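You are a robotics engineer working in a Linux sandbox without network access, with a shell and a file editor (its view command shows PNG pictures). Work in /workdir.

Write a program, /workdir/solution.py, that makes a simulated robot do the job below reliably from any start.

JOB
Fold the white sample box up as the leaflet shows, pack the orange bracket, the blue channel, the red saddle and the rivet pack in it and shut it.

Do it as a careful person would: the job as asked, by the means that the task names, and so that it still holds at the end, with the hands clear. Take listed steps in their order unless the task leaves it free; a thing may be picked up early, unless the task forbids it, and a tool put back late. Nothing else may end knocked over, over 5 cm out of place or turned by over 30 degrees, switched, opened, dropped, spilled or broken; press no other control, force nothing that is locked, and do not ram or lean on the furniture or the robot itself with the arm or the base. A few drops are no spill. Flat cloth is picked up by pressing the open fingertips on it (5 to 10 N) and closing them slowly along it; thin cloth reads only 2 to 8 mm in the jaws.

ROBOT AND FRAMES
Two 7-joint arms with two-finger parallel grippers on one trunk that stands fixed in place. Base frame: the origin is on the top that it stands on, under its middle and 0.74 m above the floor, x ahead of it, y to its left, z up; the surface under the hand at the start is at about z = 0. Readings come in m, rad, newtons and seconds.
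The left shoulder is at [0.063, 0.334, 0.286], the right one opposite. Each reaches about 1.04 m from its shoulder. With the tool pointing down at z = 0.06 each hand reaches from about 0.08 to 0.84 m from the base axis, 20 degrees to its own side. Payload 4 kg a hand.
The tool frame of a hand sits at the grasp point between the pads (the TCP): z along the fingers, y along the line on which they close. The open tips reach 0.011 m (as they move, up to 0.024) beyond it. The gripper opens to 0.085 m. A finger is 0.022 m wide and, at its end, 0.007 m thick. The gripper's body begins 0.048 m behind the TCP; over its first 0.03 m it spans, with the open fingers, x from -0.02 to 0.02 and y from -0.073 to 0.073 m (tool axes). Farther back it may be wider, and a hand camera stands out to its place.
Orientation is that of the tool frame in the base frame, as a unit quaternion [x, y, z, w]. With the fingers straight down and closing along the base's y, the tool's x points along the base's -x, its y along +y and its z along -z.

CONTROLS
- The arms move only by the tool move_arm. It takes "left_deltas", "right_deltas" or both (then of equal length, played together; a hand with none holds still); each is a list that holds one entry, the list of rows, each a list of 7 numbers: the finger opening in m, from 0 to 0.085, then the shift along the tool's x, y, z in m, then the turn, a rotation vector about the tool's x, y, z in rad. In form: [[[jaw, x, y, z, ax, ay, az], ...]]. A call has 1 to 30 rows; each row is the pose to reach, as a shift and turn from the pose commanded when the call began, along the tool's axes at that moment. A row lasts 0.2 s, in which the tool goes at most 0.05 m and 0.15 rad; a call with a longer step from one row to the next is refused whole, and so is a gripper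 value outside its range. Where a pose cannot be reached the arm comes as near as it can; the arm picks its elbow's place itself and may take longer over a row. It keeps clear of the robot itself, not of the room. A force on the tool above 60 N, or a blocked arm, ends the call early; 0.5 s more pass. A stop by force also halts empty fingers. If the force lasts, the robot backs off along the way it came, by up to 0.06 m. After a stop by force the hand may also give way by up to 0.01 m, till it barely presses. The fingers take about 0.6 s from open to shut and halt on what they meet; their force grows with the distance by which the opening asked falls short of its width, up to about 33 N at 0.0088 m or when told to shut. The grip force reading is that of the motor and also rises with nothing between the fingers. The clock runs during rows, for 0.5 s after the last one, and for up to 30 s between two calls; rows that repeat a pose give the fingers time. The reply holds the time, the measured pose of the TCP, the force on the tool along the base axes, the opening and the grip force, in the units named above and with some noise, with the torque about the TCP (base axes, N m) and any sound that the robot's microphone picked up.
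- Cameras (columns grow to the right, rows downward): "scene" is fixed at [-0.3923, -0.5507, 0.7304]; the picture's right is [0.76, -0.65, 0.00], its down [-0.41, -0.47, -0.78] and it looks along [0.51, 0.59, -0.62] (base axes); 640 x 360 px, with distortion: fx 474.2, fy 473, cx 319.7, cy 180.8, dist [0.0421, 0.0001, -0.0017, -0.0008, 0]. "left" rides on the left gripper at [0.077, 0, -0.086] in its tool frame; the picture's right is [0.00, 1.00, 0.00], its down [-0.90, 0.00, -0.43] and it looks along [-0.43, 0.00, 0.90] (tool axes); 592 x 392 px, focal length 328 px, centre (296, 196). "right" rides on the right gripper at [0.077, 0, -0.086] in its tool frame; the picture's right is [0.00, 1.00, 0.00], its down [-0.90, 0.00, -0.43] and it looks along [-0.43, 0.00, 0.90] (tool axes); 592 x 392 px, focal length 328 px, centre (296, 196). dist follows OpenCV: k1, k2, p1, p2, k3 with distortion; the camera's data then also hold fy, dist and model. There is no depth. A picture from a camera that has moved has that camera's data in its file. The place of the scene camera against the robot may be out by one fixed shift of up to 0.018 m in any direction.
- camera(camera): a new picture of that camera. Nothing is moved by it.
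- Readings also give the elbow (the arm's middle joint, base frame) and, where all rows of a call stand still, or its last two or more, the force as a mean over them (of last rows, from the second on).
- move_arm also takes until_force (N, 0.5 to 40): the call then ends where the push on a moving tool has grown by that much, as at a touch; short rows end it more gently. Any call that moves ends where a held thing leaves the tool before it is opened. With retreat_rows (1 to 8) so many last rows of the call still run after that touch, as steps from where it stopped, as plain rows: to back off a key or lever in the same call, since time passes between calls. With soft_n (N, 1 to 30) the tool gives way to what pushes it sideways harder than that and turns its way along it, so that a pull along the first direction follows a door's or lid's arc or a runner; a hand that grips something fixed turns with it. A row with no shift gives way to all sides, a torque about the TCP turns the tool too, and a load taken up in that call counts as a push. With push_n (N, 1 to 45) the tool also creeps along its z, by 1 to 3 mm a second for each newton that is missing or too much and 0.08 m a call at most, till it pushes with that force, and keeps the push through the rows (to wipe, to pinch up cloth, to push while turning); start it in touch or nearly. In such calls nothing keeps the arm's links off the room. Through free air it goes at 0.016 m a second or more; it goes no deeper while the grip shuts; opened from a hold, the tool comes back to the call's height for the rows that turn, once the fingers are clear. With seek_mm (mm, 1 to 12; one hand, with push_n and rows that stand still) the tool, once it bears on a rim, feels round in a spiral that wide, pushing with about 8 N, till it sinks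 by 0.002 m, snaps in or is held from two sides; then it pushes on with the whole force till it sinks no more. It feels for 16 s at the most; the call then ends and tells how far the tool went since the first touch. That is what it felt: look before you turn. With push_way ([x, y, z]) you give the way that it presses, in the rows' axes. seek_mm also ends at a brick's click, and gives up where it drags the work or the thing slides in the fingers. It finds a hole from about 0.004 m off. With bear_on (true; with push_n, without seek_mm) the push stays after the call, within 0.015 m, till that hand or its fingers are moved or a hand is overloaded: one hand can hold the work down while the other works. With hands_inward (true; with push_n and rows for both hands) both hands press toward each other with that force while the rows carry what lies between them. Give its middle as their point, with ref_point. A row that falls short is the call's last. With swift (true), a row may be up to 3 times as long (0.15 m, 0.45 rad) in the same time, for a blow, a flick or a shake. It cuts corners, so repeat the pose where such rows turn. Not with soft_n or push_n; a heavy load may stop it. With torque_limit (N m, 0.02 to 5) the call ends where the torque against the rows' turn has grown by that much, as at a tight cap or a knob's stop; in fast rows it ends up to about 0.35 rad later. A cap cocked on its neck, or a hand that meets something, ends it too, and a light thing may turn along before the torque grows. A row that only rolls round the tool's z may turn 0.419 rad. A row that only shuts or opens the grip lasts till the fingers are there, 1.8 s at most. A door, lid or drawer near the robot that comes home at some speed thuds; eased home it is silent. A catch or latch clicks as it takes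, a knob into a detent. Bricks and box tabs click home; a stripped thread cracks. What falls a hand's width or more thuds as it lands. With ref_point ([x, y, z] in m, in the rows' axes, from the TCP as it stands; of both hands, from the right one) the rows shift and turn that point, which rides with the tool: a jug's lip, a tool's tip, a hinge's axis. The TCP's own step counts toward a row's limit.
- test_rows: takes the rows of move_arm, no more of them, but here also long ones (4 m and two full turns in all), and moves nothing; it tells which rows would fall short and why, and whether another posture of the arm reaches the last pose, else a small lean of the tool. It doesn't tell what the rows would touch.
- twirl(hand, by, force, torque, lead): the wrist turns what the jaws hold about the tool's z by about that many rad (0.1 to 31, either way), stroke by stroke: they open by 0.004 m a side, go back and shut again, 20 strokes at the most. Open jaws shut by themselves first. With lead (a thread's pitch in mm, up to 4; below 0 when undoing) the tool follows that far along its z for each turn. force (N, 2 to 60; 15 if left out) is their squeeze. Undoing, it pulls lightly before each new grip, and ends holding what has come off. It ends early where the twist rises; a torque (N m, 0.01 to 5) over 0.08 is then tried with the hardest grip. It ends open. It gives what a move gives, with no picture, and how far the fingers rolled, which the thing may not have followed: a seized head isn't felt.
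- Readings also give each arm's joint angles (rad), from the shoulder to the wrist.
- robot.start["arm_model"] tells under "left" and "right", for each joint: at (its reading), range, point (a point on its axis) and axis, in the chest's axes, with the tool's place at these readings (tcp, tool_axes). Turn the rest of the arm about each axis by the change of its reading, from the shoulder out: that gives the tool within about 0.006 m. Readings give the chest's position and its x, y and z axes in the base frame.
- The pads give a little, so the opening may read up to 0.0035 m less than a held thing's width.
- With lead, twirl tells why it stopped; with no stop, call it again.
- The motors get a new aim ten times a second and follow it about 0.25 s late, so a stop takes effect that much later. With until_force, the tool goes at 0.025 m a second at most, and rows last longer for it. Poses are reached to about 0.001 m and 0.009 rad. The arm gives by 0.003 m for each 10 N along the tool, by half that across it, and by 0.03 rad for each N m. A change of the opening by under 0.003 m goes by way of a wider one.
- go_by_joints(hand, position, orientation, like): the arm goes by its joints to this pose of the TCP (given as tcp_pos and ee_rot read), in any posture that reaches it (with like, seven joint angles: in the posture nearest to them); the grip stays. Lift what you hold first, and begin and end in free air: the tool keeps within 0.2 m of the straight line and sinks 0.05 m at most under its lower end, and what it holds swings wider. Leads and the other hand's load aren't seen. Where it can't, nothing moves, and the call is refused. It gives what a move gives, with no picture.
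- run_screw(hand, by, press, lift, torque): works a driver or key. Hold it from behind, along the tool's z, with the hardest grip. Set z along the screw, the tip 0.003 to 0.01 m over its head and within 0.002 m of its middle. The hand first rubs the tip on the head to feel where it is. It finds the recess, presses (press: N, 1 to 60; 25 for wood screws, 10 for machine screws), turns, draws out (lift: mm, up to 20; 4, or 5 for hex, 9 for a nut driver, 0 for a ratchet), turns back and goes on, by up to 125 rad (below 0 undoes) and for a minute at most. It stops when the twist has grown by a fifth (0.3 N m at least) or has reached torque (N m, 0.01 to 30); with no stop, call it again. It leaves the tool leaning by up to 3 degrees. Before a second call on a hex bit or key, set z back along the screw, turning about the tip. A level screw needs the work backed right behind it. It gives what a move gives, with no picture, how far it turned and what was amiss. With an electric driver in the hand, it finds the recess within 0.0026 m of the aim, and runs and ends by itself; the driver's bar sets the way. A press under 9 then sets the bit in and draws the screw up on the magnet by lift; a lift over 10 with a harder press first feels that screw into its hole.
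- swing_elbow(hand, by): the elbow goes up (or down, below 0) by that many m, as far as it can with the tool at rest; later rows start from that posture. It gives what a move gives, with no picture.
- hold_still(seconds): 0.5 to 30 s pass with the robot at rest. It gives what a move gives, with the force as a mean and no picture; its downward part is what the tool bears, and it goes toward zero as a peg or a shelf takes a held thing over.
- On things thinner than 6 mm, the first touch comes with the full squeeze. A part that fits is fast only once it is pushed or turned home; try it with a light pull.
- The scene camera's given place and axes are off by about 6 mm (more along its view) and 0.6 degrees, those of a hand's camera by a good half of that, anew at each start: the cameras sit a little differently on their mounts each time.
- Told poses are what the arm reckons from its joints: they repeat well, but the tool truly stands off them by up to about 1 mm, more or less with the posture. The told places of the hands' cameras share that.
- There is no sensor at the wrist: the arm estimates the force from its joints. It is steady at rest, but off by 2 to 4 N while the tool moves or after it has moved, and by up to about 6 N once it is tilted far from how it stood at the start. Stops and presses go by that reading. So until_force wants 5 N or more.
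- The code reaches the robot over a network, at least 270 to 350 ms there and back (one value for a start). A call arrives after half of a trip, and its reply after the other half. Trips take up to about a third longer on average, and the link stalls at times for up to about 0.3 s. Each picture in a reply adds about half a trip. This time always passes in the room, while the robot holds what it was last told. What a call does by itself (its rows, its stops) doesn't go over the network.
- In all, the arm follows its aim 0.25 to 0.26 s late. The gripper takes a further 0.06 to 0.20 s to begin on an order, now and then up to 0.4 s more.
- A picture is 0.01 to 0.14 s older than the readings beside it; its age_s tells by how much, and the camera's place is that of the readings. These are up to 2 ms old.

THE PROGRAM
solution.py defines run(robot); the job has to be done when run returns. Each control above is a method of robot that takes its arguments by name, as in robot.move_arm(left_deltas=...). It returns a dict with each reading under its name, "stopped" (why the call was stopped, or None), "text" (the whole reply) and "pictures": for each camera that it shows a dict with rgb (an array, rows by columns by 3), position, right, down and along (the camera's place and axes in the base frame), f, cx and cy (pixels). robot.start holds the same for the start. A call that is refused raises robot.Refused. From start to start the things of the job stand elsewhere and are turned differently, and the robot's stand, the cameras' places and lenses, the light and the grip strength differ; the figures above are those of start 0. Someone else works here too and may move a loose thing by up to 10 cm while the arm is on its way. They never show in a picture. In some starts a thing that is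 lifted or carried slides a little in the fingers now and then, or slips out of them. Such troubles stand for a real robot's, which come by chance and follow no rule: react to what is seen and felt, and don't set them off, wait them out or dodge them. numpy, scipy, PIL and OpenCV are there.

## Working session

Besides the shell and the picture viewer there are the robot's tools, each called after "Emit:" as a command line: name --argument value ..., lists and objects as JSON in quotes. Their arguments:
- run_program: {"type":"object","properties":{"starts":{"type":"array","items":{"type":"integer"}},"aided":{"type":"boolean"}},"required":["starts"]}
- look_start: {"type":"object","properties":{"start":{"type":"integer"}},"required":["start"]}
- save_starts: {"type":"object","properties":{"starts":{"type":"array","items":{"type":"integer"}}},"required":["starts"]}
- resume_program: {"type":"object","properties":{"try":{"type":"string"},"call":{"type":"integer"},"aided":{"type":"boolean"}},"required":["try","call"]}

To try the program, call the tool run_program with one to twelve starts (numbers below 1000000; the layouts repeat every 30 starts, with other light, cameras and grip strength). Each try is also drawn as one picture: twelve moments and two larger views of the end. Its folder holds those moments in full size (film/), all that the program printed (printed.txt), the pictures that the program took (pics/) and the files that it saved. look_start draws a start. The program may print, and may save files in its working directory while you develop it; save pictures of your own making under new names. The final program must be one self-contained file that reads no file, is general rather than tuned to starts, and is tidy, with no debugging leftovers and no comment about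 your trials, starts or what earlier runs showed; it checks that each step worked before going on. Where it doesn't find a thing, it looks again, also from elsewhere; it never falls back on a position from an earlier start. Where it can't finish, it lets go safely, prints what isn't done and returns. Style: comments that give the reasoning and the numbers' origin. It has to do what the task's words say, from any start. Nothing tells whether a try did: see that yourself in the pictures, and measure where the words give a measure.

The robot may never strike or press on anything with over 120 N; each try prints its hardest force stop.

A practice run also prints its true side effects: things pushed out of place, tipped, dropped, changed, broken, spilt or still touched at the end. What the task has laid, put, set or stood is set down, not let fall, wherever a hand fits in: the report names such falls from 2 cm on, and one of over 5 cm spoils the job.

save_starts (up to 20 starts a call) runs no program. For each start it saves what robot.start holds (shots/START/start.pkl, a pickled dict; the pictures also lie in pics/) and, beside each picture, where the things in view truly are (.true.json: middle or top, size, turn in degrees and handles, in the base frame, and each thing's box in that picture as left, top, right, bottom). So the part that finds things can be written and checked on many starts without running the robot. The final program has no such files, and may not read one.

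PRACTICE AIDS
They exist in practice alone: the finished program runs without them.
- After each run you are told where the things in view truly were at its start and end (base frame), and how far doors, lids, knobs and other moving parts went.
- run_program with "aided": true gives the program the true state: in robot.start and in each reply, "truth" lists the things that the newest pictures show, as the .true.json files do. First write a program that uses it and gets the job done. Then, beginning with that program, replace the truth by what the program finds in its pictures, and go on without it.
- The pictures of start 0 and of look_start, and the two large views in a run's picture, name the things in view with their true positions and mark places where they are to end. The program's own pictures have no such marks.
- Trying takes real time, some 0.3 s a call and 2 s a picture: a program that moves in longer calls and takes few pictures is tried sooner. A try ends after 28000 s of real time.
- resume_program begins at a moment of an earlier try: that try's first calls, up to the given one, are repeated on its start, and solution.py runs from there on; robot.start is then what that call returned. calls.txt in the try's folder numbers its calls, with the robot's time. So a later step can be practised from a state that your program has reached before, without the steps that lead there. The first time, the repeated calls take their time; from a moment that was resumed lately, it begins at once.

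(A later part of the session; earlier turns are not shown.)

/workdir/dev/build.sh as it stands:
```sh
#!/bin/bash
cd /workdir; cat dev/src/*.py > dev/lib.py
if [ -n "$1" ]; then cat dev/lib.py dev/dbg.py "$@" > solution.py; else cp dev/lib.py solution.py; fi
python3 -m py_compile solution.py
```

```bash
cd /workdir && cat dev/src/60_job.py
```

```text
# ---------------------------------------------------------------- the job

# Where the box is worked on, midway between the mast and the nearest that the leaflet stands.
TRAY_PLACE = on_table(0.21, 0, 180)         # the front wall ahead, so each arm has a side
ROLL_PLACE = on_table(0.23, 0.06, 180)      # off the middle, so the holding hand can lean past the mast
LID_PLACE = on_table(0.23, -0.06, 90)       # the lid for the left arm, the tray for the right one
PACK_PLACE = on_table(0.25, 0, 0)           # the lid ahead, out of the way
SHUT_PLACE = on_table(0.22, -0.085, 105)    # the hands face each other, clear of the mast
BACK_CREASE = PANELS["back wall"].crease
FRONT_CREASE = PANELS["front wall"].crease
FRONT = ("front wall", "wall top", "inner wall")


def placed(frame, stroke):
    return [(frame @ tool, jaw, pace) for tool, jaw, pace in stroke]


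class Job(Bench):
    """The leaflet's steps."""

    home = station = TRAY_PLACE

    def make_room(self):
        """Clears a circle in which the flat blank can be turned, and pushes it there."""
        self.survey()
        station = self.stations(TRAY_PLACE)[0]
        circle = [station @ turn(UP, degrees, MIDDLE[:3, 3]) for degrees in range(0, 360, 15)]
        self.clear_way(self.route(station) + circle)
        self.settle(TRAY_PLACE)

    def settle(self, home):
        """Moves the box to the free place nearest to home."""
        self.home, self.station = home, self.stations(home)[0]
        self.shift(self.station)

    def take_up(self, crease, works, helps, height=ABOVE, pairs=0.0):
        """Brings one hand above one of the works and the other above one of the helps, and gives the plan.

        Both are lists of strokes in a crease's frame, best first. Where the arms have too little
        room for them, the box is moved.
        """
        def plan_at(frame):
            return self.rig.plan_two(*(frame @ crease @ r for r in runs), liking)

        runs = [np.array([key_poses([row[0] for row in s], height) for s in strokes]) for strokes in (works, helps)]
        card = self.box.at(np.linalg.inv(crease)).balls()
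        cramped = np.array([gap(moved(run[1], HAND_BALLS[1:]), card) < 0 for run in runs[1]])
        liking = np.linspace(0, -0.2, len(works))[:, None] + np.linspace(0, -0.1, len(helps)) - cramped + pairs
        for _ in range(5):
            if apart(self.box.frame, self.station) > 0.04:
                self.shift(self.station)
            plan = plan_at(self.box.frame)
            if plan.ease < 0.3:
                best = plan.ease + 0.15
                for frame in self.stations(self.home)[:40]:
                    if best < 0.5 and (ease := plan_at(frame).ease) > best:
                        best, self.station = ease, frame
                self.shift(self.station)
                plan = plan_at(self.box.frame)
            if self.approach(plan):
                return plan
        raise Trouble("the box does not stay in its place")

    def stroke(self, hand, crease, stroke, **options):
        return self.rig.move(hand, placed(self.box.frame_for(hand) @ crease, stroke), **options)

    def given(self, hand, crease):
        """How far a hand has given way, in mm along a crease's axes."""
        return (self.rig.tool(hand) - self.rig.aim[hand])[:3, 3] @ (self.box.frame @ crease)[:3, :3] / MM

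    @contextlib.contextmanager
    def held(self, crease, works, holds, give=0.01, height=ABOVE):
        """One hand holds the box down while the other works; gives that hand and the number of its stroke."""
        plan = self.take_up(crease, works, holds, height)
        with self.rig.attempt():
            self.rig.press(other(plan.hand), self.box.frame @ crease @ holds[plan.help][0][0], give)
        with self.rig.attempt():
            yield plan.hand, plan.work
        self.rig.leave([plan.hand, other(plan.hand)], height)

    def lift_edge(self, hand, crease, axes, length, squeeze):
        """Raises a flat panel by friction on its edge, as the fingers are too blunt to get under it.

        The arm gives about 0.5 mm for each newton, so a squeeze of 6 mm makes 12 N. How far it
        has given way also tells the edge's exact place.
        """
        self.stroke(hand, crease, [face(length + 6, 0, 6, axes, 2 * EASY), face(length + 5, 0, 1, axes, SLOW),
                                   face(length + 1, 0, 0.6, axes, SLOW), face(length, 0, -0.6, axes, SLOW),
                                   face(length - squeeze, 0, -0.4, axes, SLOW)])
        radius = length - squeeze + np.clip(self.given(hand, crease)[0] - squeeze, -4, 4)
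        self.stroke(hand, crease, [face(radius * cosd(a), 0, radius * sind(a) - 0.4, axes)
                                   for a in np.linspace(0, 53, int(radius / 3.7) + 2)]
                    + [face(length + 6, 0, 18, axes, EASY)])

    def raise_panel(self, name, length, over, least, holds, squeeze=6.0, give=0.01, height=ABOVE):
        """Folds a panel up from the table until it stays at the least angle or more."""
        crease = PANELS[name].crease
        moving = [n for n in PANELS if name in (n, PANELS[n].parent)]
        for _ in until(lambda: self.box.angles[name] >= least, 5, f"the {name} does not stay up"):
            self.rock(self.box.angles["back wall"])
            works = [fold_up(axes, length, over) for axes in EDGE_AXES]
            with self.held(crease, works, holds, give, height) as (hand, k):
                if self.box.angles[name] < 15:
                    self.lift_edge(hand, crease, EDGE_AXES[k], length, squeeze)
                self.stroke(hand, crease, works[k])
            # Folding a side that far presses its ears on the card beneath, which bends them back.
            self.see_box([{n: angle if n == name else -17 * (angle > 60) for n in moving}
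                          for angle in range(0, 112, 3)])
            if self.box.angles[name] < 15:
                squeeze, give = squeeze + 1, give + 0.5 * MM
            elif self.box.angles[name] > 60:
                over += 4

    def raise_sides(self):
        for name in SIDES.values():
            self.raise_panel(name, WALL, 151, 79, holding(-110))

    def turn_ears_in(self):
        options = [(way, np.array(lean)) for lean in ((0, 0), (0, -9), (0, 9), (-6, -9), (-6, 9))
                   for way in (0, 180, 30, -30, 150, 210)]
        for (s, end), name in EARS.items():
            side = SIDES[s]
            for count in until(lambda: self.box.angles[name] > 78, 4, f"the {name} does not stay in"):
                start = min(self.box.angles[name] - 20, 40)
                works = [fold_ear(*option, -s * end, start, 159 + 2 * count) for option in options]
                with self.held(PANELS[side].crease, works, holding(-120, (0, 25, -25))) as (hand, k):
                    self.stroke(hand, PANELS[side].crease, works[k])
                self.see_box([{name: angle, side: self.box.angles[side]} for angle in range(-20, 120, 3)])

    def see_front(self, walls, bends):
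        """Of the upper creases' bend, the wall top's usually has about 0.3."""
        self.see_box([dict(zip(FRONT, (wall, 0.3 * bend, 0.7 * bend))) for wall in walls for bend in bends],
                     from_above=True)

    def raise_front_wall(self):
        length = WALL + ROLL_TOP + INNER
        works = [[face(length + 6, 0, 15, axes)]
                 + [face(length * cosd(a) - 2, 0, length * sind(a) - 11, axes) for a in range(20, 61, 10)]
                 + [face(19, 0, 69, axes)] + [face(0, 0, 72, axes)] * DWELL + [face(70, 0, 60, axes, EASY)]
                 for axes in EDGE_AXES]
        for count in until(lambda: self.box.angles["front wall"] > 33, 5, "the front wall does not stay up"):
            if not self.ground.bare[cell_of(apply(self.box.frame @ FRONT_CREASE, (length * MM, 0, 0)))]:
                self.settle(LID_PLACE)      # with no table under its edge, the wall would buckle downward
            with self.held(FRONT_CREASE, works, holding(-98), height=0.11) as (hand, k):
                if self.box.angles["front wall"] < 15:
                    self.lift_edge(hand, FRONT_CREASE, EDGE_AXES[k], length, (6.2, 5.6, 6.8, 5.2, 7.6)[count])
                self.stroke(hand, FRONT_CREASE, works[k])
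            self.see_front(range(0, 70, 2), range(0, 50, 8))

    def roll_front_wall(self):
        self.settle(ROLL_PLACE)
        for _ in range(8):
            if self.box.angles["wall top"] + self.box.angles["inner wall"] < 25:
                works = [crimp(way, self.box.angles["front wall"]) for way in (90, -90)]
                with self.held(FRONT_CREASE, works, holding(-98), height=0.11) as (hand, k):
                    self.stroke(hand, FRONT_CREASE, works[k])
            elif self.lock_front_wall():
                self.box = self.box.folded(dict.fromkeys([*FRONT, *SIDES.values(), *EARS.values()], 89.5))
                self.see_box([{EARS[s, 1]: 88 for s in SIDES}])
                return
            self.see_front(range(20, 95, 3), range(0, 160, 6))
        raise Trouble("the inner wall's tabs do not lock")

    def lock_front_wall(self):
        """Rolls the inner wall in and presses its tabs into their slots; tells whether both clicked."""
        rig, clicks = self.rig, self.rig.clicks
        options = [(way, aside) for aside in (0, 6, -6) for way in (0, 180)]
        works = [roll_in(*option, [self.box.angles[name] for name in FRONT]) for option in options]
        with self.held(FRONT_CREASE, works, holding(-102, leans=(30, 38)), 0.0105, 0.11) as (hand, k):
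            self.stroke(hand, FRONT_CREASE, works[k])
            if self.given(hand, FRONT_CREASE)[0] > -1.5:      # it pushes the hand about 5 mm away
                raise Trouble("the inner wall slipped off the fingers")
            helper, way = other(hand), options[k][0]
            side = np.sign(rig.arms[helper].shoulder @ (self.box.frame @ FRONT_CREASE)[:3, 1])
            # The rolling hand keeps the wall in and takes over the holding, to its own side.
            axes = hand_axes(way, (0, -6 * side))
            self.stroke(hand, FRONT_CREASE, [tip(-23, 0, 7, hand_axes(way)), tip(-24, -20 * side, 7, axes),
                                             tip(-24, -20 * side, -3, axes, SLOW)])
            rig.leave([helper], 0.13)
            leans = [hand_axes(camera * side, (0, lean * side)) for lean in (24, 16, 30) for camera in (90, -90)]
            closing = [(-1, 46), (-3, 32), (-5, 20), (-4, 12)] + [(-3.5, 7)] * 4
            pinches = [[middle(x, 60 * side, 15, a, jaw) for x, jaw in closing] for a in leans]
            plan = rig.plan_one(self.box.frame @ FRONT_CREASE @ [key_poses([pinch[0][0]], 0.12) for pinch in pinches],
                                np.linspace(0, -0.1, len(pinches)), [helper])
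            if plan.ease <= -0.2:
                raise Trouble("there is no room for both hands at the front wall")
            self.travel(plan.goals)
            pinch = pinches[plan.work]
            self.stroke(helper, FRONT_CREASE, [(hover(pinch[0][0], 0.06), pinch[0][1], EASY), *pinch])
            if rig.width(helper) < 2.8 * CARD * MM:
                raise Trouble("the fingers have missed the double wall")
            # Pinched shut, the double wall has its tabs over the slots; they go in at about 40 N.
            self.stroke(hand, FRONT_CREASE, [tip(-27, -20 * side, 12, axes), tip(-30, -22 * side, 53, axes, EASY),
                                             tip(-10, -22 * side, 53, axes), tip(-10, -22 * side, 40, axes)])
            for z in (27, 24, 21, 19):
                if rig.force(hand)[2] < 44:
                    self.stroke(hand, FRONT_CREASE, [tip(-10, -22 * side, z, axes, SLOW)])
            rig.leave([hand], 0.11)
        return rig.clicks >= clicks + 2

    def raise_back_wall(self):
        """Folds the back crease by lifting the tray, which leaves the lid on the table for the next step."""
        self.settle(LID_PLACE)
        works = [tip_up(axes) for axes in EDGE_AXES]
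        crease = PANELS["base"].crease
        for _ in until(lambda: self.box.angles["back wall"] > 35, 4, "the back wall does not stay up"):
            with self.held(crease, works, holding(-24, leans=(35, 42), asides=(0, -25, 25)), height=0.14) as (hand, k):
                self.stroke(hand, crease, works[k])
            self.see_box([{"base": tilt * up, "back wall": tilt} for up in (0, 1) for tilt in range(0, 66, 2)])

    def rock(self, tilt):
        """Rocks the box about its back crease, on to its lid or, with no tilt, on to its base."""
        name, u = ("lid", 150) if tilt > 20 else ("wall top", -101.5)
        for _ in until(lambda: abs(self.box.angles["base"] - tilt) < 10, 6, "the box does not rock over"):
            boxes = [self.box.at(np.eye(4)).folded({"base": t}) for t in np.linspace(self.box.angles["base"], tilt, 9)]
            points = [apply(box.places[name], MM * np.array([u, 0, HALF])) / MM + 3 * UP for box in boxes]
            points.insert(0, points[0] + 12 * UP)
            works = [[tip(*point, hand_axes(way), EASY) for point in points] for way in (0, 180, 90, -90)]
            plan = self.rig.plan_one(self.box.frame @ [key_poses([row[0] for row in s], 0.15) for s in works])
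            if self.approach(plan):
                with self.rig.attempt():
                    self.stroke(plan.hand, np.eye(4), works[plan.work])
                self.rig.leave([plan.hand], 0.16)
                self.see_box([{"base": tilt}, {"base": self.box.angles["base"]}])

    def turn_wings_and_flap_in(self):
        """The flap is left springy: its rubbing on the inner wall is what keeps the lid shut."""
        for name in WINGS.values():
            self.raise_panel(name, WING, 156, 87, holding(-110), height=0.14)
        holds = [[tip(-55, 42 * s, CARD, hand_axes(way * s, (lean, aside * s)))]
                 for lean, aside in ((-10, 30), (-15, 35)) for s in (1, -1) for way in (90, 120, 60)]
        self.raise_panel("flap", FLAP, 102, 42, holds, 7.5, 0.0135, 0.14)
        self.rock(0)

    def put_in(self, name, owners):
        """Tries once to put a part in the slot of one of these parts; tells whether there was a way to."""
        slots = [self.box.frame @ PARTS[owner].slot @ turn(UP, flip) for owner in owners for flip in (0, 180)]
        return min(apart(self.parts[name], slot) for slot in slots) > 0.008 and self.move_part(name, slots, 0.048)

    def work_toward_packing(self, name):
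        """Packs a part, or else puts right what lies in its slot, or else turns it as it is to lie."""
        near = self.parts[name][:3, 3] * [0, 0.8, 0] + [0.3, 0, 0]
        headings = heading(self.box.frame) + np.array([0, 180, 45, -45, 135, -135])
        return (self.put_in(name, [name]) or any(self.put_in(n, [n]) for n in PARTS if self.inside(n, 0.015))
                or self.put_in(name, PARTS) or self.set_aside(name, self.swept([self.box.frame]), near, headings))

    def pack(self):
        self.settle(PACK_PLACE)
        for _ in until(lambda: all(map(self.inside, PARTS)), 20, "the parts do not stay in the box"):
            if apart(self.box.frame, self.station) > 0.04:
                self.shift(self.station)
            missing = [name for name in PARTS if not self.inside(name)]
            if not any(map(self.work_toward_packing, missing)):
                raise Trouble(f"the hands cannot get at the {missing[0]}")
            self.see_box()
            if all(map(self.inside, PARTS)):      # a last look, in case one has been disturbed since
                views = self.look_at([self.box.frame[:3, 3]], (0, 30, -30), 0.28)
                self.parts.update({n: frame for n in PARTS if (frame := find_part(views, n, self.box)) is not None})

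    def shut_lid(self):
        def shut():
            """The pictures tell the lid's slope to 10 degrees; unless its flap is in, it is 17 or more short."""
            return self.box.angles["back wall"] + self.box.angles["lid"] > 170

        for _ in until(shut, 4, "the lid does not stay shut"):
            if self.box.angles["flap"] < 10:
                raise Trouble("the flap has lost its crease")
            self.settle(SHUT_PLACE)
            self.tuck_lid_in()
            self.see_box([{"back wall": back, "lid": lid, "flap": flap} for back in range(30, 95, 6)
                          for lid in range(0, 97, 6) for flap in ((90,) if back + lid > 155 else (0, 50))],
                         from_above=True)
        # A flap left outside would have let the lid spring open, but a wing would lie flat on the side.
        self.see_box([dict(zip(WINGS.values(), angles)) for angles in itertools.product((5, 90), repeat=2)])
        if min(self.box.angles[name] for name in WINGS.values()) < 45:
            raise Trouble("a wing of the lid is outside")

    def tuck_lid_in(self):
        """One hand leads the lid down; the other first holds the tray, then guides the flap into it."""
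        rig, angles = self.rig, self.box.angles
        slope = angles["back wall"] + angles["lid"]
        lids, asides = [(way, aside) for aside in (10, -10, 0) for way in (0, 15, -15)], (10, -10, 0)
        swings = [swing_lid(*option, angles["back wall"], angles["lid"]) for option in lids]
        # Under a lid that is nearly down, the flap stands on the front wall already.
        path = BEND if slope < 155 else [(-134, 48), (-120, 48), BEND[-1]]
        bends = [bend_flap(aside, path) for aside in asides]
        holds = [tip(-121, 0, WALL - 1, hand_axes(180, (-22, aside))) for aside in asides]
        plan = self.take_up(BACK_CREASE, [[s[0], s[-1]] + [lid_finger(90, lid, *option) for lid in (60, 68, 84)]
                                          for s, option in zip(swings, lids)],
                            [[hold, hold, s[1], s[-2], s[-1]] for hold, s in zip(holds, bends)], 0.19)
        hand, helper, lid, aside = plan.hand, other(plan.hand), lids[plan.work], asides[plan.help]
        hold, bend, away = holds[plan.help][0], bends[plan.help], bend_flap(aside, [(-130, 50)])
        half_shut = lid_finger(90, max(61, slope - 88), *lid, 1.5, SLOW)
        with rig.attempt():
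            rig.press(helper, self.box.frame @ BACK_CREASE @ hold, 0.006)
            self.stroke(hand, BACK_CREASE, swings[plan.work])
            self.stroke(helper, BACK_CREASE, [(raised(hold, 0.008), 0, EASY), bend[0]])
            self.stroke(hand, BACK_CREASE, [half_shut])
            for guide in (bend, bend_flap(aside, [(-99, 47)]), bend_flap(aside, [(-96, 47)])):
                self.stroke(helper, BACK_CREASE, guide)
                self.stroke(hand, BACK_CREASE, [lid_finger(90, 72, *lid, 3, SLOW), lid_finger(90, 82, *lid, 5, SLOW)])
                # A flap that stands on the front wall keeps the hand 11 mm up, one that hangs on the fingers more.
                if self.given(hand, BACK_CREASE)[2] < 13:
                    self.stroke(helper, BACK_CREASE, away)
                    if self.given(hand, BACK_CREASE)[2] < 6:
                        self.stroke(hand, BACK_CREASE, [lid_finger(90, 90, *lid, 3, SLOW)])
                        break
            else:      # the lid is let open slowly, as it would bend its flap back on a rising hand
                self.stroke(hand, BACK_CREASE, [half_shut])
                self.stroke(helper, BACK_CREASE, away)
                self.stroke(hand, BACK_CREASE, swing_lid(*lid, 45, 25)[::-1])
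        rig.leave([helper, hand], 0.19)

    def let_go(self):
        """Opens what still grips, and takes both hands up, apart and away from the box."""
        rig = self.rig
        for hand in HANDS:
            with rig.attempt():
                rig.leave([hand], 0.17)
        for hand in HANDS:
            with rig.attempt():
                rig.move(hand, [(pose((0, 0.04 * SIDE[hand], 0.02)) @ hover(rig.aim[hand], 0.17), rig.jaw[hand], EASY)])
        with rig.attempt():
            self.travel({hand: rig.rests[hand][0] for hand in HANDS})

    def see_through(self, step):
        """Does a step. Each one goes by the state of the box, so after a trouble it can be taken up afresh."""
        for count in range(3):
            try:
                if count and self.foldings:
                    self.see_box(self.foldings, from_above=True)
                step()
                return True
            except (Trouble, self.rig.robot.Refused) as why:
                print("Trouble:", why)
                self.let_go()
        return False


def run(robot):
    job = Job(robot)
    steps = [("making room", job.make_room), ("sides up", job.raise_sides), ("ears in", job.turn_ears_in),
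             ("front wall up", job.raise_front_wall), ("front wall rolled in", job.roll_front_wall),
             ("back wall up", job.raise_back_wall), ("wings and flap in", job.turn_wings_and_flap_in),
             ("parts packed", job.pack), ("lid shut", job.shut_lid)]
    for k, (_, step) in enumerate(steps):
        if not job.see_through(step):
            print("Not done:", ", ".join(name for name, _ in steps[k:]))
            return
    job.let_go()
    print("The box is folded, packed and shut.")
```

```bash
cd /workdir && dev/build.sh && python3 dev/lint.py; grep -n -i "truth\|open(\|pickle\|\.save\|imwrite" solution.py; wc solution.py; rm -rf dev/src_087; cp -r dev/src dev/src_087
```

```text
module {'MOUNT', 'SWIVELS'}
undefined set()
  1891  13145 100937 solution.py
```

Emit:
run_program --starts '[100,101,102,103,104,105,106,107,108,109,110,111]'

```text
start 100: the program ran to its end; ended at 1654 s after 583 calls; force stops 0; side effects: none; picture: runs/087_start100/film.png
truly, at the start (base frame, m): white sample box middle [0.163, -0.055, 0.002], turned -77.0 degrees; orange bracket middle [0.139, 0.251, 0.014], turned 177.0 degrees; white sample box inside top [0.164, -0.054, 0.003], turned -77.0 degrees; blue channel middle [0.276, 0.199, 0.012], turned -124.0 degrees; red saddle middle [0.118, -0.228, 0.012], turned -111.0 degrees; rivet pack middle [0.298, 0.352, 0.012], turned 84.0 degrees; leaflet middle [0.506, -0.095, 0.133], turned -87.0 degrees; duct tape middle [0.54, 0.47, 0.024], turned -90.0 degrees; white sample box lid flap middle [0.378, -0.005, 0.002], turned to 0.0 degrees (shut 90.0, open 0.0); white sample box lid middle [0.311, -0.021, 0.002], turned to -0.0 degrees (shut 90.0, open 0.0); white sample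 box right lid wing middle [0.337, -0.124, 0.002], turned to 0.0 degrees (shut 90.0, open 0.0); white sample box left lid wing middle [0.29, 0.083, 0.002], turned to 0.0 degrees (shut 90.0, open 0.0); white sample box back wall middle [0.239, -0.037, 0.002], turned to -0.0 degrees (shut 90.0, open 0.0); white sample box right back ear middle [0.264, -0.15, 0.002], turned to 0.0 degrees (shut 90.0, open 0.0); white sample box left back ear middle [0.213, 0.076, 0.002], turned to 0.0 degrees (shut 90.0, open 0.0); white sample box right side middle [0.188, -0.168, 0.002], turned to 0.0 degrees (shut 90.0, open 0.0)
truly, at the end (base frame, m): white sample box inside top [0.219, -0.083, 0.003], turned 15.0 degrees; leaflet middle [0.506, -0.095, 0.133], turned -87.0 degrees; white sample box wall top middle [0.234, -0.139, 0.041], turned to 85.7 degrees (shut 90.0, open 0.0); white sample box front wall middle [0.235, -0.142, 0.021], turned to 89.2 degrees (shut 90.0, open 0.0); white sample box inner wall middle [0.233, -0.136, 0.022], turned to 93.2 degrees (shut 90.0, open 0.0); white sample box right lid wing middle [0.308, -0.058, 0.024], turned to 91.2 degrees (shut 90.0, open 0.0); white sample box right side middle [0.313, -0.06, 0.021], turned to 89.3 degrees (shut 90.0, open 0.0); white sample box lid flap middle [0.232, -0.132, 0.02], turned to 87.3 degrees (shut 90.0, open 0.0); white sample box lid middle [0.219, -0.08, 0.038], turned to 92.9 degrees (shut 90.0, open 0.0); white sample box back wall middle [0.205, -0.028, 0.021], turned to 90.0 degrees (shut 90.0, open 0.0); white sample box left lid wing middle [0.13, -0.105, 0.024], turned to 91.0 degrees (shut 90.0, open 0.0); white sample box left side middle [0.126, -0.11, 0.021], turned to 89.3 degrees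 (shut 90.0, open 0.0); duct tape middle [0.54, 0.47, 0.024], turned -90.0 degrees
truly, parts that move: white sample box lid flap turns from 90 (shut) to 0 (open) degrees: 0 at the start, 0 to 109.7 on the way, 87.3 at the end; white sample box lid turns from 90 (shut) to 0 (open) degrees: -0 at the start, -0.1 to 92.9 on the way, 92.9 at the end; white sample box right lid wing turns from 90 (shut) to 0 (open) degrees: 0 at the start, -0.1 to 160.2 on the way, 91.2 at the end; white sample box left lid wing turns from 90 (shut) to 0 (open) degrees: 0 at the start, 0 to 160.1 on the way, 91 at the end; white sample box back wall turns from 90 (shut) to 0 (open) degrees: -0 at the start, -0.5 to 90.8 on the way, 90 at the end; white sample box right back ear turns from 90 (shut) to 0 (open) degrees: 0 at the start, -36.4 to 151.7 on the way, 89.5 at the end; white sample box left back ear turns from 90 (shut) to 0 (open) degrees: 0 at the start, -31.6 to 155.4 on the way, 89.5 at the end; white sample box right side turns from 90 (shut) to 0 (open) degrees: 0 at the start, -0.2 to 148.6 on the way, 89.3 at the end
Broke off a try: the red saddle is not properly between the fingers
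The box is folded, packed and shut.

start 101: the program ran to its end; ended at 1533 s after 538 calls; force stops 0; side effects: none; picture: runs/087_start101/film.png
truly, at the start (base frame, m): white sample box middle [0.139, -0.023, 0.002], turned -82.0 degrees; orange bracket middle [0.193, 0.386, 0.014], turned 64.0 degrees; white sample box inside top [0.14, -0.022, 0.003], turned -82.0 degrees; blue channel middle [0.098, 0.212, 0.012], turned -117.0 degrees; red saddle middle [0.084, -0.225, 0.012], turned -57.0 degrees; rivet pack middle [0.194, 0.218, 0.012], turned 172.0 degrees; leaflet middle [0.497, -0.08, 0.133], turned -93.0 degrees; white sample box lid flap middle [0.358, 0.01, 0.002], turned to 0.0 degrees (shut 90.0, open 0.0); white sample box lid middle [0.289, 0.0, 0.002], turned to -0.0 degrees (shut 90.0, open 0.0); white sample box left lid wing middle [0.276, 0.105, 0.002], turned to 0.0 degrees (shut 90.0, open 0.0); white sample box back wall middle [0.217, -0.011, 0.002], turned to -0.0 degrees (shut 90.0, open 0.0); white sample box right lid wing middle [0.307, -0.105, 0.002], turned to 0.0 degrees (shut 90.0, open 0.0); white sample box left back ear middle [0.199, 0.103, 0.002], turned to 0.0 degrees (shut 90.0, open 0.0); duct tape middle [0.54, 0.47, 0.024], turned -90.0 degrees; white sample box right back ear middle [0.233, -0.126, 0.002], turned to 0.0 degrees (shut 90.0, open 0.0); white sample box left side middle [0.122, 0.092, 0.002], turned to 0.0 degrees (shut 90.0, open 0.0)
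truly, at the end (base frame, m): white sample box inside top [0.22, -0.081, 0.003], turned 15.0 degrees; leaflet middle [0.497, -0.08, 0.133], turned -93.0 degrees; white sample box wall top middle [0.234, -0.137, 0.041], turned to 87.3 degrees (shut 90.0, open 0.0); white sample box front wall middle [0.235, -0.14, 0.021], turned to 89.2 degrees (shut 90.0, open 0.0); white sample box inner wall middle [0.233, -0.133, 0.022], turned to 91.6 degrees (shut 90.0, open 0.0); white sample box lid flap middle [0.232, -0.13, 0.022], turned to 87.2 degrees (shut 90.0, open 0.0); white sample box right lid wing middle [0.308, -0.056, 0.025], turned to 89.9 degrees (shut 90.0, open 0.0); white sample box right side middle [0.314, -0.058, 0.021], turned to 89.5 degrees (shut 90.0, open 0.0); white sample box lid middle [0.219, -0.078, 0.039], turned to 92.7 degrees (shut 90.0, open 0.0); white sample box back wall middle [0.205, -0.026, 0.021], turned to 89.2 degrees (shut 90.0, open 0.0); white sample box left lid wing middle [0.13, -0.103, 0.025], turned to 90.6 degrees (shut 90.0, open 0.0); white sample box left side middle [0.126, -0.108, 0.021], turned to 89.2 degrees (shut 90.0, open 0.0)
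truly, parts that move: white sample box lid flap turns from 90 (shut) to 0 (open) degrees: 0 at the start, 0 to 109.6 on the way, 87.2 at the end; white sample box lid turns from 90 (shut) to 0 (open) degrees: -0 at the start, -0.2 to 92.7 on the way, 92.7 at the end; white sample box left lid wing turns from 90 (shut) to 0 (open) degrees: 0 at the start, 0 to 159.4 on the way, 90.6 at the end; white sample box back wall turns from 90 (shut) to 0 (open) degrees: -0 at the start, -0.7 to 90.7 on the way, 89.2 at the end; white sample box right lid wing turns from 90 (shut) to 0 (open) degrees: 0 at the start, -0.1 to 158.4 on the way, 89.9 at the end; white sample box left back ear turns from 90 (shut) to 0 (open) degrees: 0 at the start, -41.5 to 155.8 on the way, 89.4 at the end; white sample box right back ear turns from 90 (shut) to 0 (open) degrees: 0 at the start, -37.4 to 149.7 on the way, 89.4 at the end; white sample box left side turns from 90 (shut) to 0 (open) degrees: 0 at the start, -0.1 to 150 on the way, 89.2 at the end
The box is folded, packed and shut.

start 102: the program ran to its end; ended at 1646 s after 567 calls; force stops 0; side effects: none; picture: runs/087_start102/film.png
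truly, at the start (base frame, m): white sample box middle [0.161, 0.087, 0.002], turned 112.0 degrees; orange bracket middle [0.193, -0.174, 0.014], turned -133.0 degrees; white sample box inside top [0.159, 0.087, 0.003], turned 112.0 degrees; blue channel middle [0.102, -0.129, 0.012], turned -164.0 degrees; red saddle middle [0.208, 0.344, 0.012], turned -96.0 degrees; rivet pack middle [0.028, -0.234, 0.012], turned -53.0 degrees; white sample box inner wall middle [0.276, 0.134, 0.002], turned to 0.0 degrees (shut 90.0, open 0.0); white sample box wall top middle [0.255, 0.125, 0.002], turned to -0.0 degrees (shut 90.0, open 0.0); white sample box front wall middle [0.234, 0.117, 0.002], turned to -0.0 degrees (shut 90.0, open 0.0); white sample box left front ear middle [0.278, 0.01, 0.002], turned to 0.0 degrees (shut 90.0, open 0.0); white sample box right front ear middle [0.191, 0.225, 0.002], turned to 0.0 degrees (shut 90.0, open 0.0); white sample box left side middle [0.204, -0.021, 0.002], turned to 0.0 degrees (shut 90.0, open 0.0); white sample box left back ear middle [0.132, -0.049, 0.002], turned to 0.0 degrees (shut 90.0, open 0.0)
truly, at the end (base frame, m): white sample box inside top [0.22, -0.082, 0.003], turned 15.0 degrees; white sample box wall top middle [0.235, -0.138, 0.041], turned to 89.5 degrees (shut 90.0, open 0.0); white sample box front wall middle [0.236, -0.141, 0.021], turned to 89.2 degrees (shut 90.0, open 0.0); white sample box inner wall middle [0.234, -0.134, 0.022], turned to 89.5 degrees (shut 90.0, open 0.0); white sample box lid flap middle [0.233, -0.131, 0.021], turned to 88.0 degrees (shut 90.0, open 0.0); white sample box right lid wing middle [0.308, -0.058, 0.024], turned to 91.1 degrees (shut 90.0, open 0.0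); white sample box right side middle [0.314, -0.059, 0.021], turned to 89.2 degrees (shut 90.0, open 0.0); white sample box lid middle [0.219, -0.079, 0.039], turned to 92.1 degrees (shut 90.0, open 0.0); white sample box back wall middle [0.205, -0.027, 0.021], turned to 90.0 degrees (shut 90.0, open 0.0); white sample box left side middle [0.127, -0.108, 0.021], turned to 89.2 degrees (shut 90.0, open 0.0)
truly, parts that move: white sample box inner wall turns from 90 (shut) to 0 (open) degrees: 0 at the start, -1.4 to 108.5 on the way, 89.5 at the end; white sample box wall top turns from 90 (shut) to 0 (open) degrees: -0 at the start, -0.7 to 96.5 on the way, 89.5 at the end; white sample box front wall turns from 90 (shut) to 0 (open) degrees: -0 at the start, -0.1 to 90.6 on the way, 89.2 at the end; white sample box left front ear turns from 90 (shut) to 0 (open) degrees: 0 at the start, -39.9 to 157.2 on the way, 89.5 at the end; white sample box right front ear turns from 90 (shut) to 0 (open) degrees: 0 at the start, -39.8 to 156.2 on the way, 89.5 at the end; white sample box left side turns from 90 (shut) to 0 (open) degrees: 0 at the start, -0.1 to 148.9 on the way, 89.2 at the end; white sample box left back ear turns from 90 (shut) to 0 (open) degrees: 0 at the start, -39.8 to 151.1 on the way, 89.5 at the end; white sample box back wall turns from 90 (shut) to 0 (open) degrees: -0 at the start, -0.2 to 90.7 on the way, 90 at the end
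The box is folded, packed and shut.

start 103: the program ran to its end; ended at 1484 s after 558 calls; force stops 0; side effects: none; picture: runs/087_start103/film.png
truly, at the start (base frame, m): white sample box middle [0.126, 0.162, 0.002], turned -100.0 degrees; orange bracket middle [0.198, 0.414, 0.014], turned 155.0 degrees; white sample box inside top [0.128, 0.162, 0.003], turned -100.0 degrees; blue channel middle [0.366, 0.438, 0.012], turned 152.0 degrees; red saddle middle [0.11, -0.024, 0.012], turned -12.0 degrees; rivet pack middle [0.183, 0.541, 0.012], turned -50.0 degrees; leaflet middle [0.496, 0.138, 0.133], turned -85.0 degrees; white sample box lid flap middle [0.344, 0.123, 0.002], turned to 0.0 degrees (shut 90.0, open 0.0); white sample box right lid wing middle [0.26, 0.031, 0.002], turned to 0.0 degrees (shut 90.0, open 0.0); white sample box lid middle [0.276, 0.136, 0.002], turned to -0.0 degrees (shut 90.0, open 0.0); white sample box right back ear middle [0.183, 0.035, 0.002], turned to 0.0 degrees (shut 90.0, open 0.0); white sample box back wall middle [0.204, 0.149, 0.002], turned to -0.0 degrees (shut 90.0, open 0.0); white sample box left lid wing middle [0.297, 0.24, 0.002], turned to 0.0 degrees (shut 90.0, open 0.0); duct tape middle [0.54, 0.67, 0.024], turned -90.0 degrees; white sample box left back ear middle [0.223, 0.263, 0.002], turned to 0.0 degrees (shut 90.0, open 0.0); white sample box right side middle [0.106, 0.048, 0.002], turned to 0.0 degrees (shut 90.0, open 0.0)
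truly, at the end (base frame, m): white sample box inside top [0.22, -0.083, 0.003], turned 15.0 degrees; leaflet middle [0.496, 0.138, 0.133], turned -85.0 degrees; white sample box wall top middle [0.234, -0.138, 0.041], turned to 87.1 degrees (shut 90.0, open 0.0); white sample box front wall middle [0.235, -0.142, 0.021], turned to 89.2 degrees (shut 90.0, open 0.0); white sample box inner wall middle [0.233, -0.135, 0.022], turned to 91.9 degrees (shut 90.0, open 0.0); white sample box lid flap middle [0.232, -0.131, 0.022], turned to 87.7 degrees (shut 90.0, open 0.0); white sample box right lid wing middle [0.308, -0.057, 0.025], turned to 90.9 degrees (shut 90.0, open 0.0); white sample box right side middle [0.313, -0.059, 0.021], turned to 89.2 degrees (shut 90.0, open 0.0); white sample box lid middle [0.219, -0.079, 0.039], turned to 92.2 degrees (shut 90.0, open 0.0); white sample box right back ear middle [0.277, -0.011, 0.021], turned to 89.4 degrees (shut 90.0, open 0.0); white sample box back wall middle [0.205, -0.027, 0.021], turned to 89.3 degrees (shut 90.0, open 0.0); white sample box left lid wing middle [0.13, -0.105, 0.025], turned to 89.8 degrees (shut 90.0, open 0.0); white sample box left side middle [0.126, -0.109, 0.021], turned to 89.1 degrees (shut 90.0, open 0.0)
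truly, parts that move: white sample box lid flap turns from 90 (shut) to 0 (open) degrees: 0 at the start, -0.1 to 107.7 on the way, 87.7 at the end; white sample box right lid wing turns from 90 (shut) to 0 (open) degrees: 0 at the start, 0 to 160.2 on the way, 90.9 at the end; white sample box lid turns from 90 (shut) to 0 (open) degrees: -0 at the start, -0.1 to 92.2 on the way, 92.2 at the end; white sample box right back ear turns from 90 (shut) to 0 (open) degrees: 0 at the start, -35.9 to 150.3 on the way, 89.4 at the end; white sample box back wall turns from 90 (shut) to 0 (open) degrees: -0 at the start, -0.6 to 90.7 on the way, 89.3 at the end; white sample box left lid wing turns from 90 (shut) to 0 (open) degrees: 0 at the start, 0 to 158.2 on the way, 89.8 at the end; white sample box left back ear turns from 90 (shut) to 0 (open) degrees: 0 at the start, -36.2 to 155.5 on the way, 89.4 at the end; white sample box right side turns from 90 (shut) to 0 (open) degrees: 0 at the start, -0.1 to 148.4 on the way, 89.2 at the end
The box is folded, packed and shut.

start 104: the program ran to its end; ended at 1488 s after 540 calls; force stops 1, the hardest at 60 N; side effects: none; picture: runs/087_start104/film.png
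truly, at the start (base frame, m): white sample box middle [0.24, 0.101, 0.002], turned 82.0 degrees; orange bracket middle [0.138, -0.246, 0.014], turned 148.0 degrees; white sample box inside top [0.239, 0.101, 0.003], turned 82.0 degrees; blue channel middle [0.228, -0.128, 0.012], turned -7.0 degrees; red saddle middle [0.19, 0.306, 0.012], turned 32.0 degrees; rivet pack middle [0.053, -0.118, 0.012], turned -39.0 degrees; white sample box right front ear middle [0.335, 0.205, 0.002], turned to 0.0 degrees (shut 90.0, open 0.0); white sample box inner wall middle [0.363, 0.084, 0.002], turned to 0.0 degrees (shut 90.0, open 0.0); white sample box wall top middle [0.341, 0.087, 0.002], turned to -0.0 degrees (shut 90.0, open 0.0); white sample box front wall middle [0.318, 0.09, 0.002], turned to -0.0 degrees (shut 90.0, open 0.0); white sample box right side middle [0.256, 0.216, 0.002], turned to 0.0 degrees (shut 90.0, open 0.0); white sample box left front ear middle [0.304, -0.025, 0.002], turned to 0.0 degrees (shut 90.0, open 0.0); white sample box right back ear middle [0.179, 0.226, 0.002], turned to 0.0 degrees (shut 90.0, open 0.0); white sample box left side middle [0.225, -0.015, 0.002], turned to 0.0 degrees (shut 90.0, open 0.0); white sample box back wall middle [0.162, 0.111, 0.002], turned to -0.0 degrees (shut 90.0, open 0.0); white sample box right lid wing middle [0.101, 0.227, 0.002], turned to 0.0 degrees (shut 90.0, open 0.0)
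truly, at the end (base frame, m): white sample box inside top [0.22, -0.082, 0.003], turned 15.0 degrees; white sample box wall top middle [0.235, -0.138, 0.041], turned to 78.6 degrees (shut 90.0, open 0.0); white sample box front wall middle [0.235, -0.141, 0.021], turned to 89.3 degrees (shut 90.0, open 0.0); white sample box inner wall middle [0.234, -0.134, 0.023], turned to 100.1 degrees (shut 90.0, open 0.0); white sample box lid flap middle [0.233, -0.131, 0.022], turned to 87.6 degrees (shut 90.0, open 0.0); white sample box right lid wing middle [0.308, -0.057, 0.024], turned to 90.7 degrees (shut 90.0, open 0.0); white sample box right side middle [0.314, -0.059, 0.021], turned to 89.2 degrees (shut 90.0, open 0.0); white sample box lid middle [0.219, -0.079, 0.039], turned to 92.5 degrees (shut 90.0, open 0.0); white sample box back wall middle [0.205, -0.027, 0.021], turned to 89.4 degrees (shut 90.0, open 0.0); white sample box left side middle [0.127, -0.109, 0.021], turned to 89.1 degrees (shut 90.0, open 0.0)
truly, parts that move: white sample box right front ear turns from 90 (shut) to 0 (open) degrees: 0 at the start, -41.4 to 156.5 on the way, 89.5 at the end; white sample box inner wall turns from 90 (shut) to 0 (open) degrees: 0 at the start, -0.3 to 126.1 on the way, 100.1 at the end; white sample box wall top turns from 90 (shut) to 0 (open) degrees: -0 at the start, -0.4 to 81.3 on the way, 78.6 at the end; white sample box front wall turns from 90 (shut) to 0 (open) degrees: -0 at the start, -0 to 90.7 on the way, 89.3 at the end; white sample box right side turns from 90 (shut) to 0 (open) degrees: 0 at the start, 0 to 149.5 on the way, 89.2 at the end; white sample box left front ear turns from 90 (shut) to 0 (open) degrees: 0 at the start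, -25.8 to 151.1 on the way, 89.5 at the end; white sample box right back ear turns from 90 (shut) to 0 (open) degrees: 0 at the start, -41.3 to 154.8 on the way, 89.5 at the end; white sample box left side turns from 90 (shut) to 0 (open) degrees: 0 at the start, 0 to 137.3 on the way, 89.1 at the end
Broke off a try: stopped in row 27 (left hand): the force on the tool passed its limit at 60 N (the readings are from after the stop); the commanded pose is now the measured one
Broke off a try: the rivet pack is not properly between the fingers
Broke off a try: a pose is out of reach
The box is folded, packed and shut.

start 105: the program ran to its end; ended at 2061 s after 808 calls; force stops 0; side effects: none; picture: runs/087_start105/film.png
truly, at the start (base frame, m): white sample box middle [0.101, -0.171, 0.002], turned 157.0 degrees; orange bracket middle [0.415, 0.139, 0.014], turned 71.0 degrees; blue channel middle [0.202, 0.243, 0.012], turned 100.0 degrees; rivet pack middle [0.211, 0.147, 0.012], turned 24.0 degrees; leaflet middle [0.452, -0.193, 0.133], turned -76.0 degrees; white sample box left front ear middle [0.239, -0.142, 0.002], turned to 0.0 degrees (shut 90.0, open 0.0); white sample box left side middle [0.209, -0.216, 0.002], turned to 0.0 degrees (shut 90.0, open 0.0); duct tape middle [0.54, 0.37, 0.024], turned -90.0 degrees; white sample box left back ear middle [0.178, -0.288, 0.002], turned to 0.0 degrees (shut 90.0, open 0.0); white sample box left lid wing middle [0.14, -0.355, 0.002], turned to 0.0 degrees (shut 90.0, open 0.0)
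truly, at the end (base frame, m): white sample box inside top [0.2, -0.083, 0.003], turned 15.0 degrees; leaflet middle [0.471, -0.196, 0.133], turned -81.0 degrees; white sample box wall top middle [0.215, -0.139, 0.041], turned to 85.6 degrees (shut 90.0, open 0.0); white sample box right lid wing middle [0.288, -0.057, 0.025], turned to 89.7 degrees (shut 90.0, open 0.0); white sample box right side middle [0.294, -0.059, 0.021], turned to 89.2 degrees (shut 90.0, open 0.0); white sample box front wall middle [0.216, -0.142, 0.021], turned to 89.2 degrees (shut 90.0, open 0.0); white sample box inner wall middle [0.214, -0.135, 0.022], turned to 93.3 degrees (shut 90.0, open 0.0); white sample box lid flap middle [0.213, -0.131, 0.022], turned to 87.2 degrees (shut 90.0, open 0.0); white sample box lid middle [0.199, -0.079, 0.039], turned to 92.7 degrees (shut 90.0, open 0.0); duct tape middle [0.54, 0.37, 0.024], turned -90.0 degrees; white sample box back wall middle [0.185, -0.027, 0.021], turned to 89.1 degrees (shut 90.0, open 0.0); white sample box left lid wing middle [0.11, -0.105, 0.025], turned to 89.4 degrees (shut 90.0, open 0.0); white sample box left side middle [0.107, -0.11, 0.021], turned to 89.1 degrees (shut 90.0, open 0.0)
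truly, parts that move: white sample box left front ear turns from 90 (shut) to 0 (open) degrees: 0 at the start, -37.1 to 149.4 on the way, 89.5 at the end; white sample box left side turns from 90 (shut) to 0 (open) degrees: 0 at the start, -0.2 to 149.4 on the way, 89.1 at the end; white sample box left back ear turns from 90 (shut) to 0 (open) degrees: 0 at the start, -37.1 to 154.3 on the way, 89.4 at the end; white sample box left lid wing turns from 90 (shut) to 0 (open) degrees: 0 at the start, 0 to 157.7 on the way, 89.4 at the end; white sample box inner wall turns from 90 (shut) to 0 (open) degrees: 0 at the start, -0.2 to 123.6 on the way, 93.3 at the end; white sample box wall top turns from 90 (shut) to 0 (open) degrees: -0 at the start, -0.1 to 88.5 on the way, 85.6 at the end; white sample box front wall turns from 90 (shut) to 0 (open) degrees: -0 at the start, -0 to 90.7 on the way, 89.2 at the end; white sample box right front ear turns from 90 (shut) to 0 (open) degrees: 0 at the start, -19.4 to 147.3 on the way, 89.5 at the end
Broke off a try: stopped in row 8 (left hand): the held thing left the tool; the commanded pose is now the measured one
Broke off a try: stopped in row 14 (left hand): the held thing left the tool; the commanded pose is now the measured one
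The box is folded, packed and shut.

start 106: the program ran to its end; ended at 1391 s after 504 calls; force stops 0; side effects: none; picture: runs/087_start106/film.png
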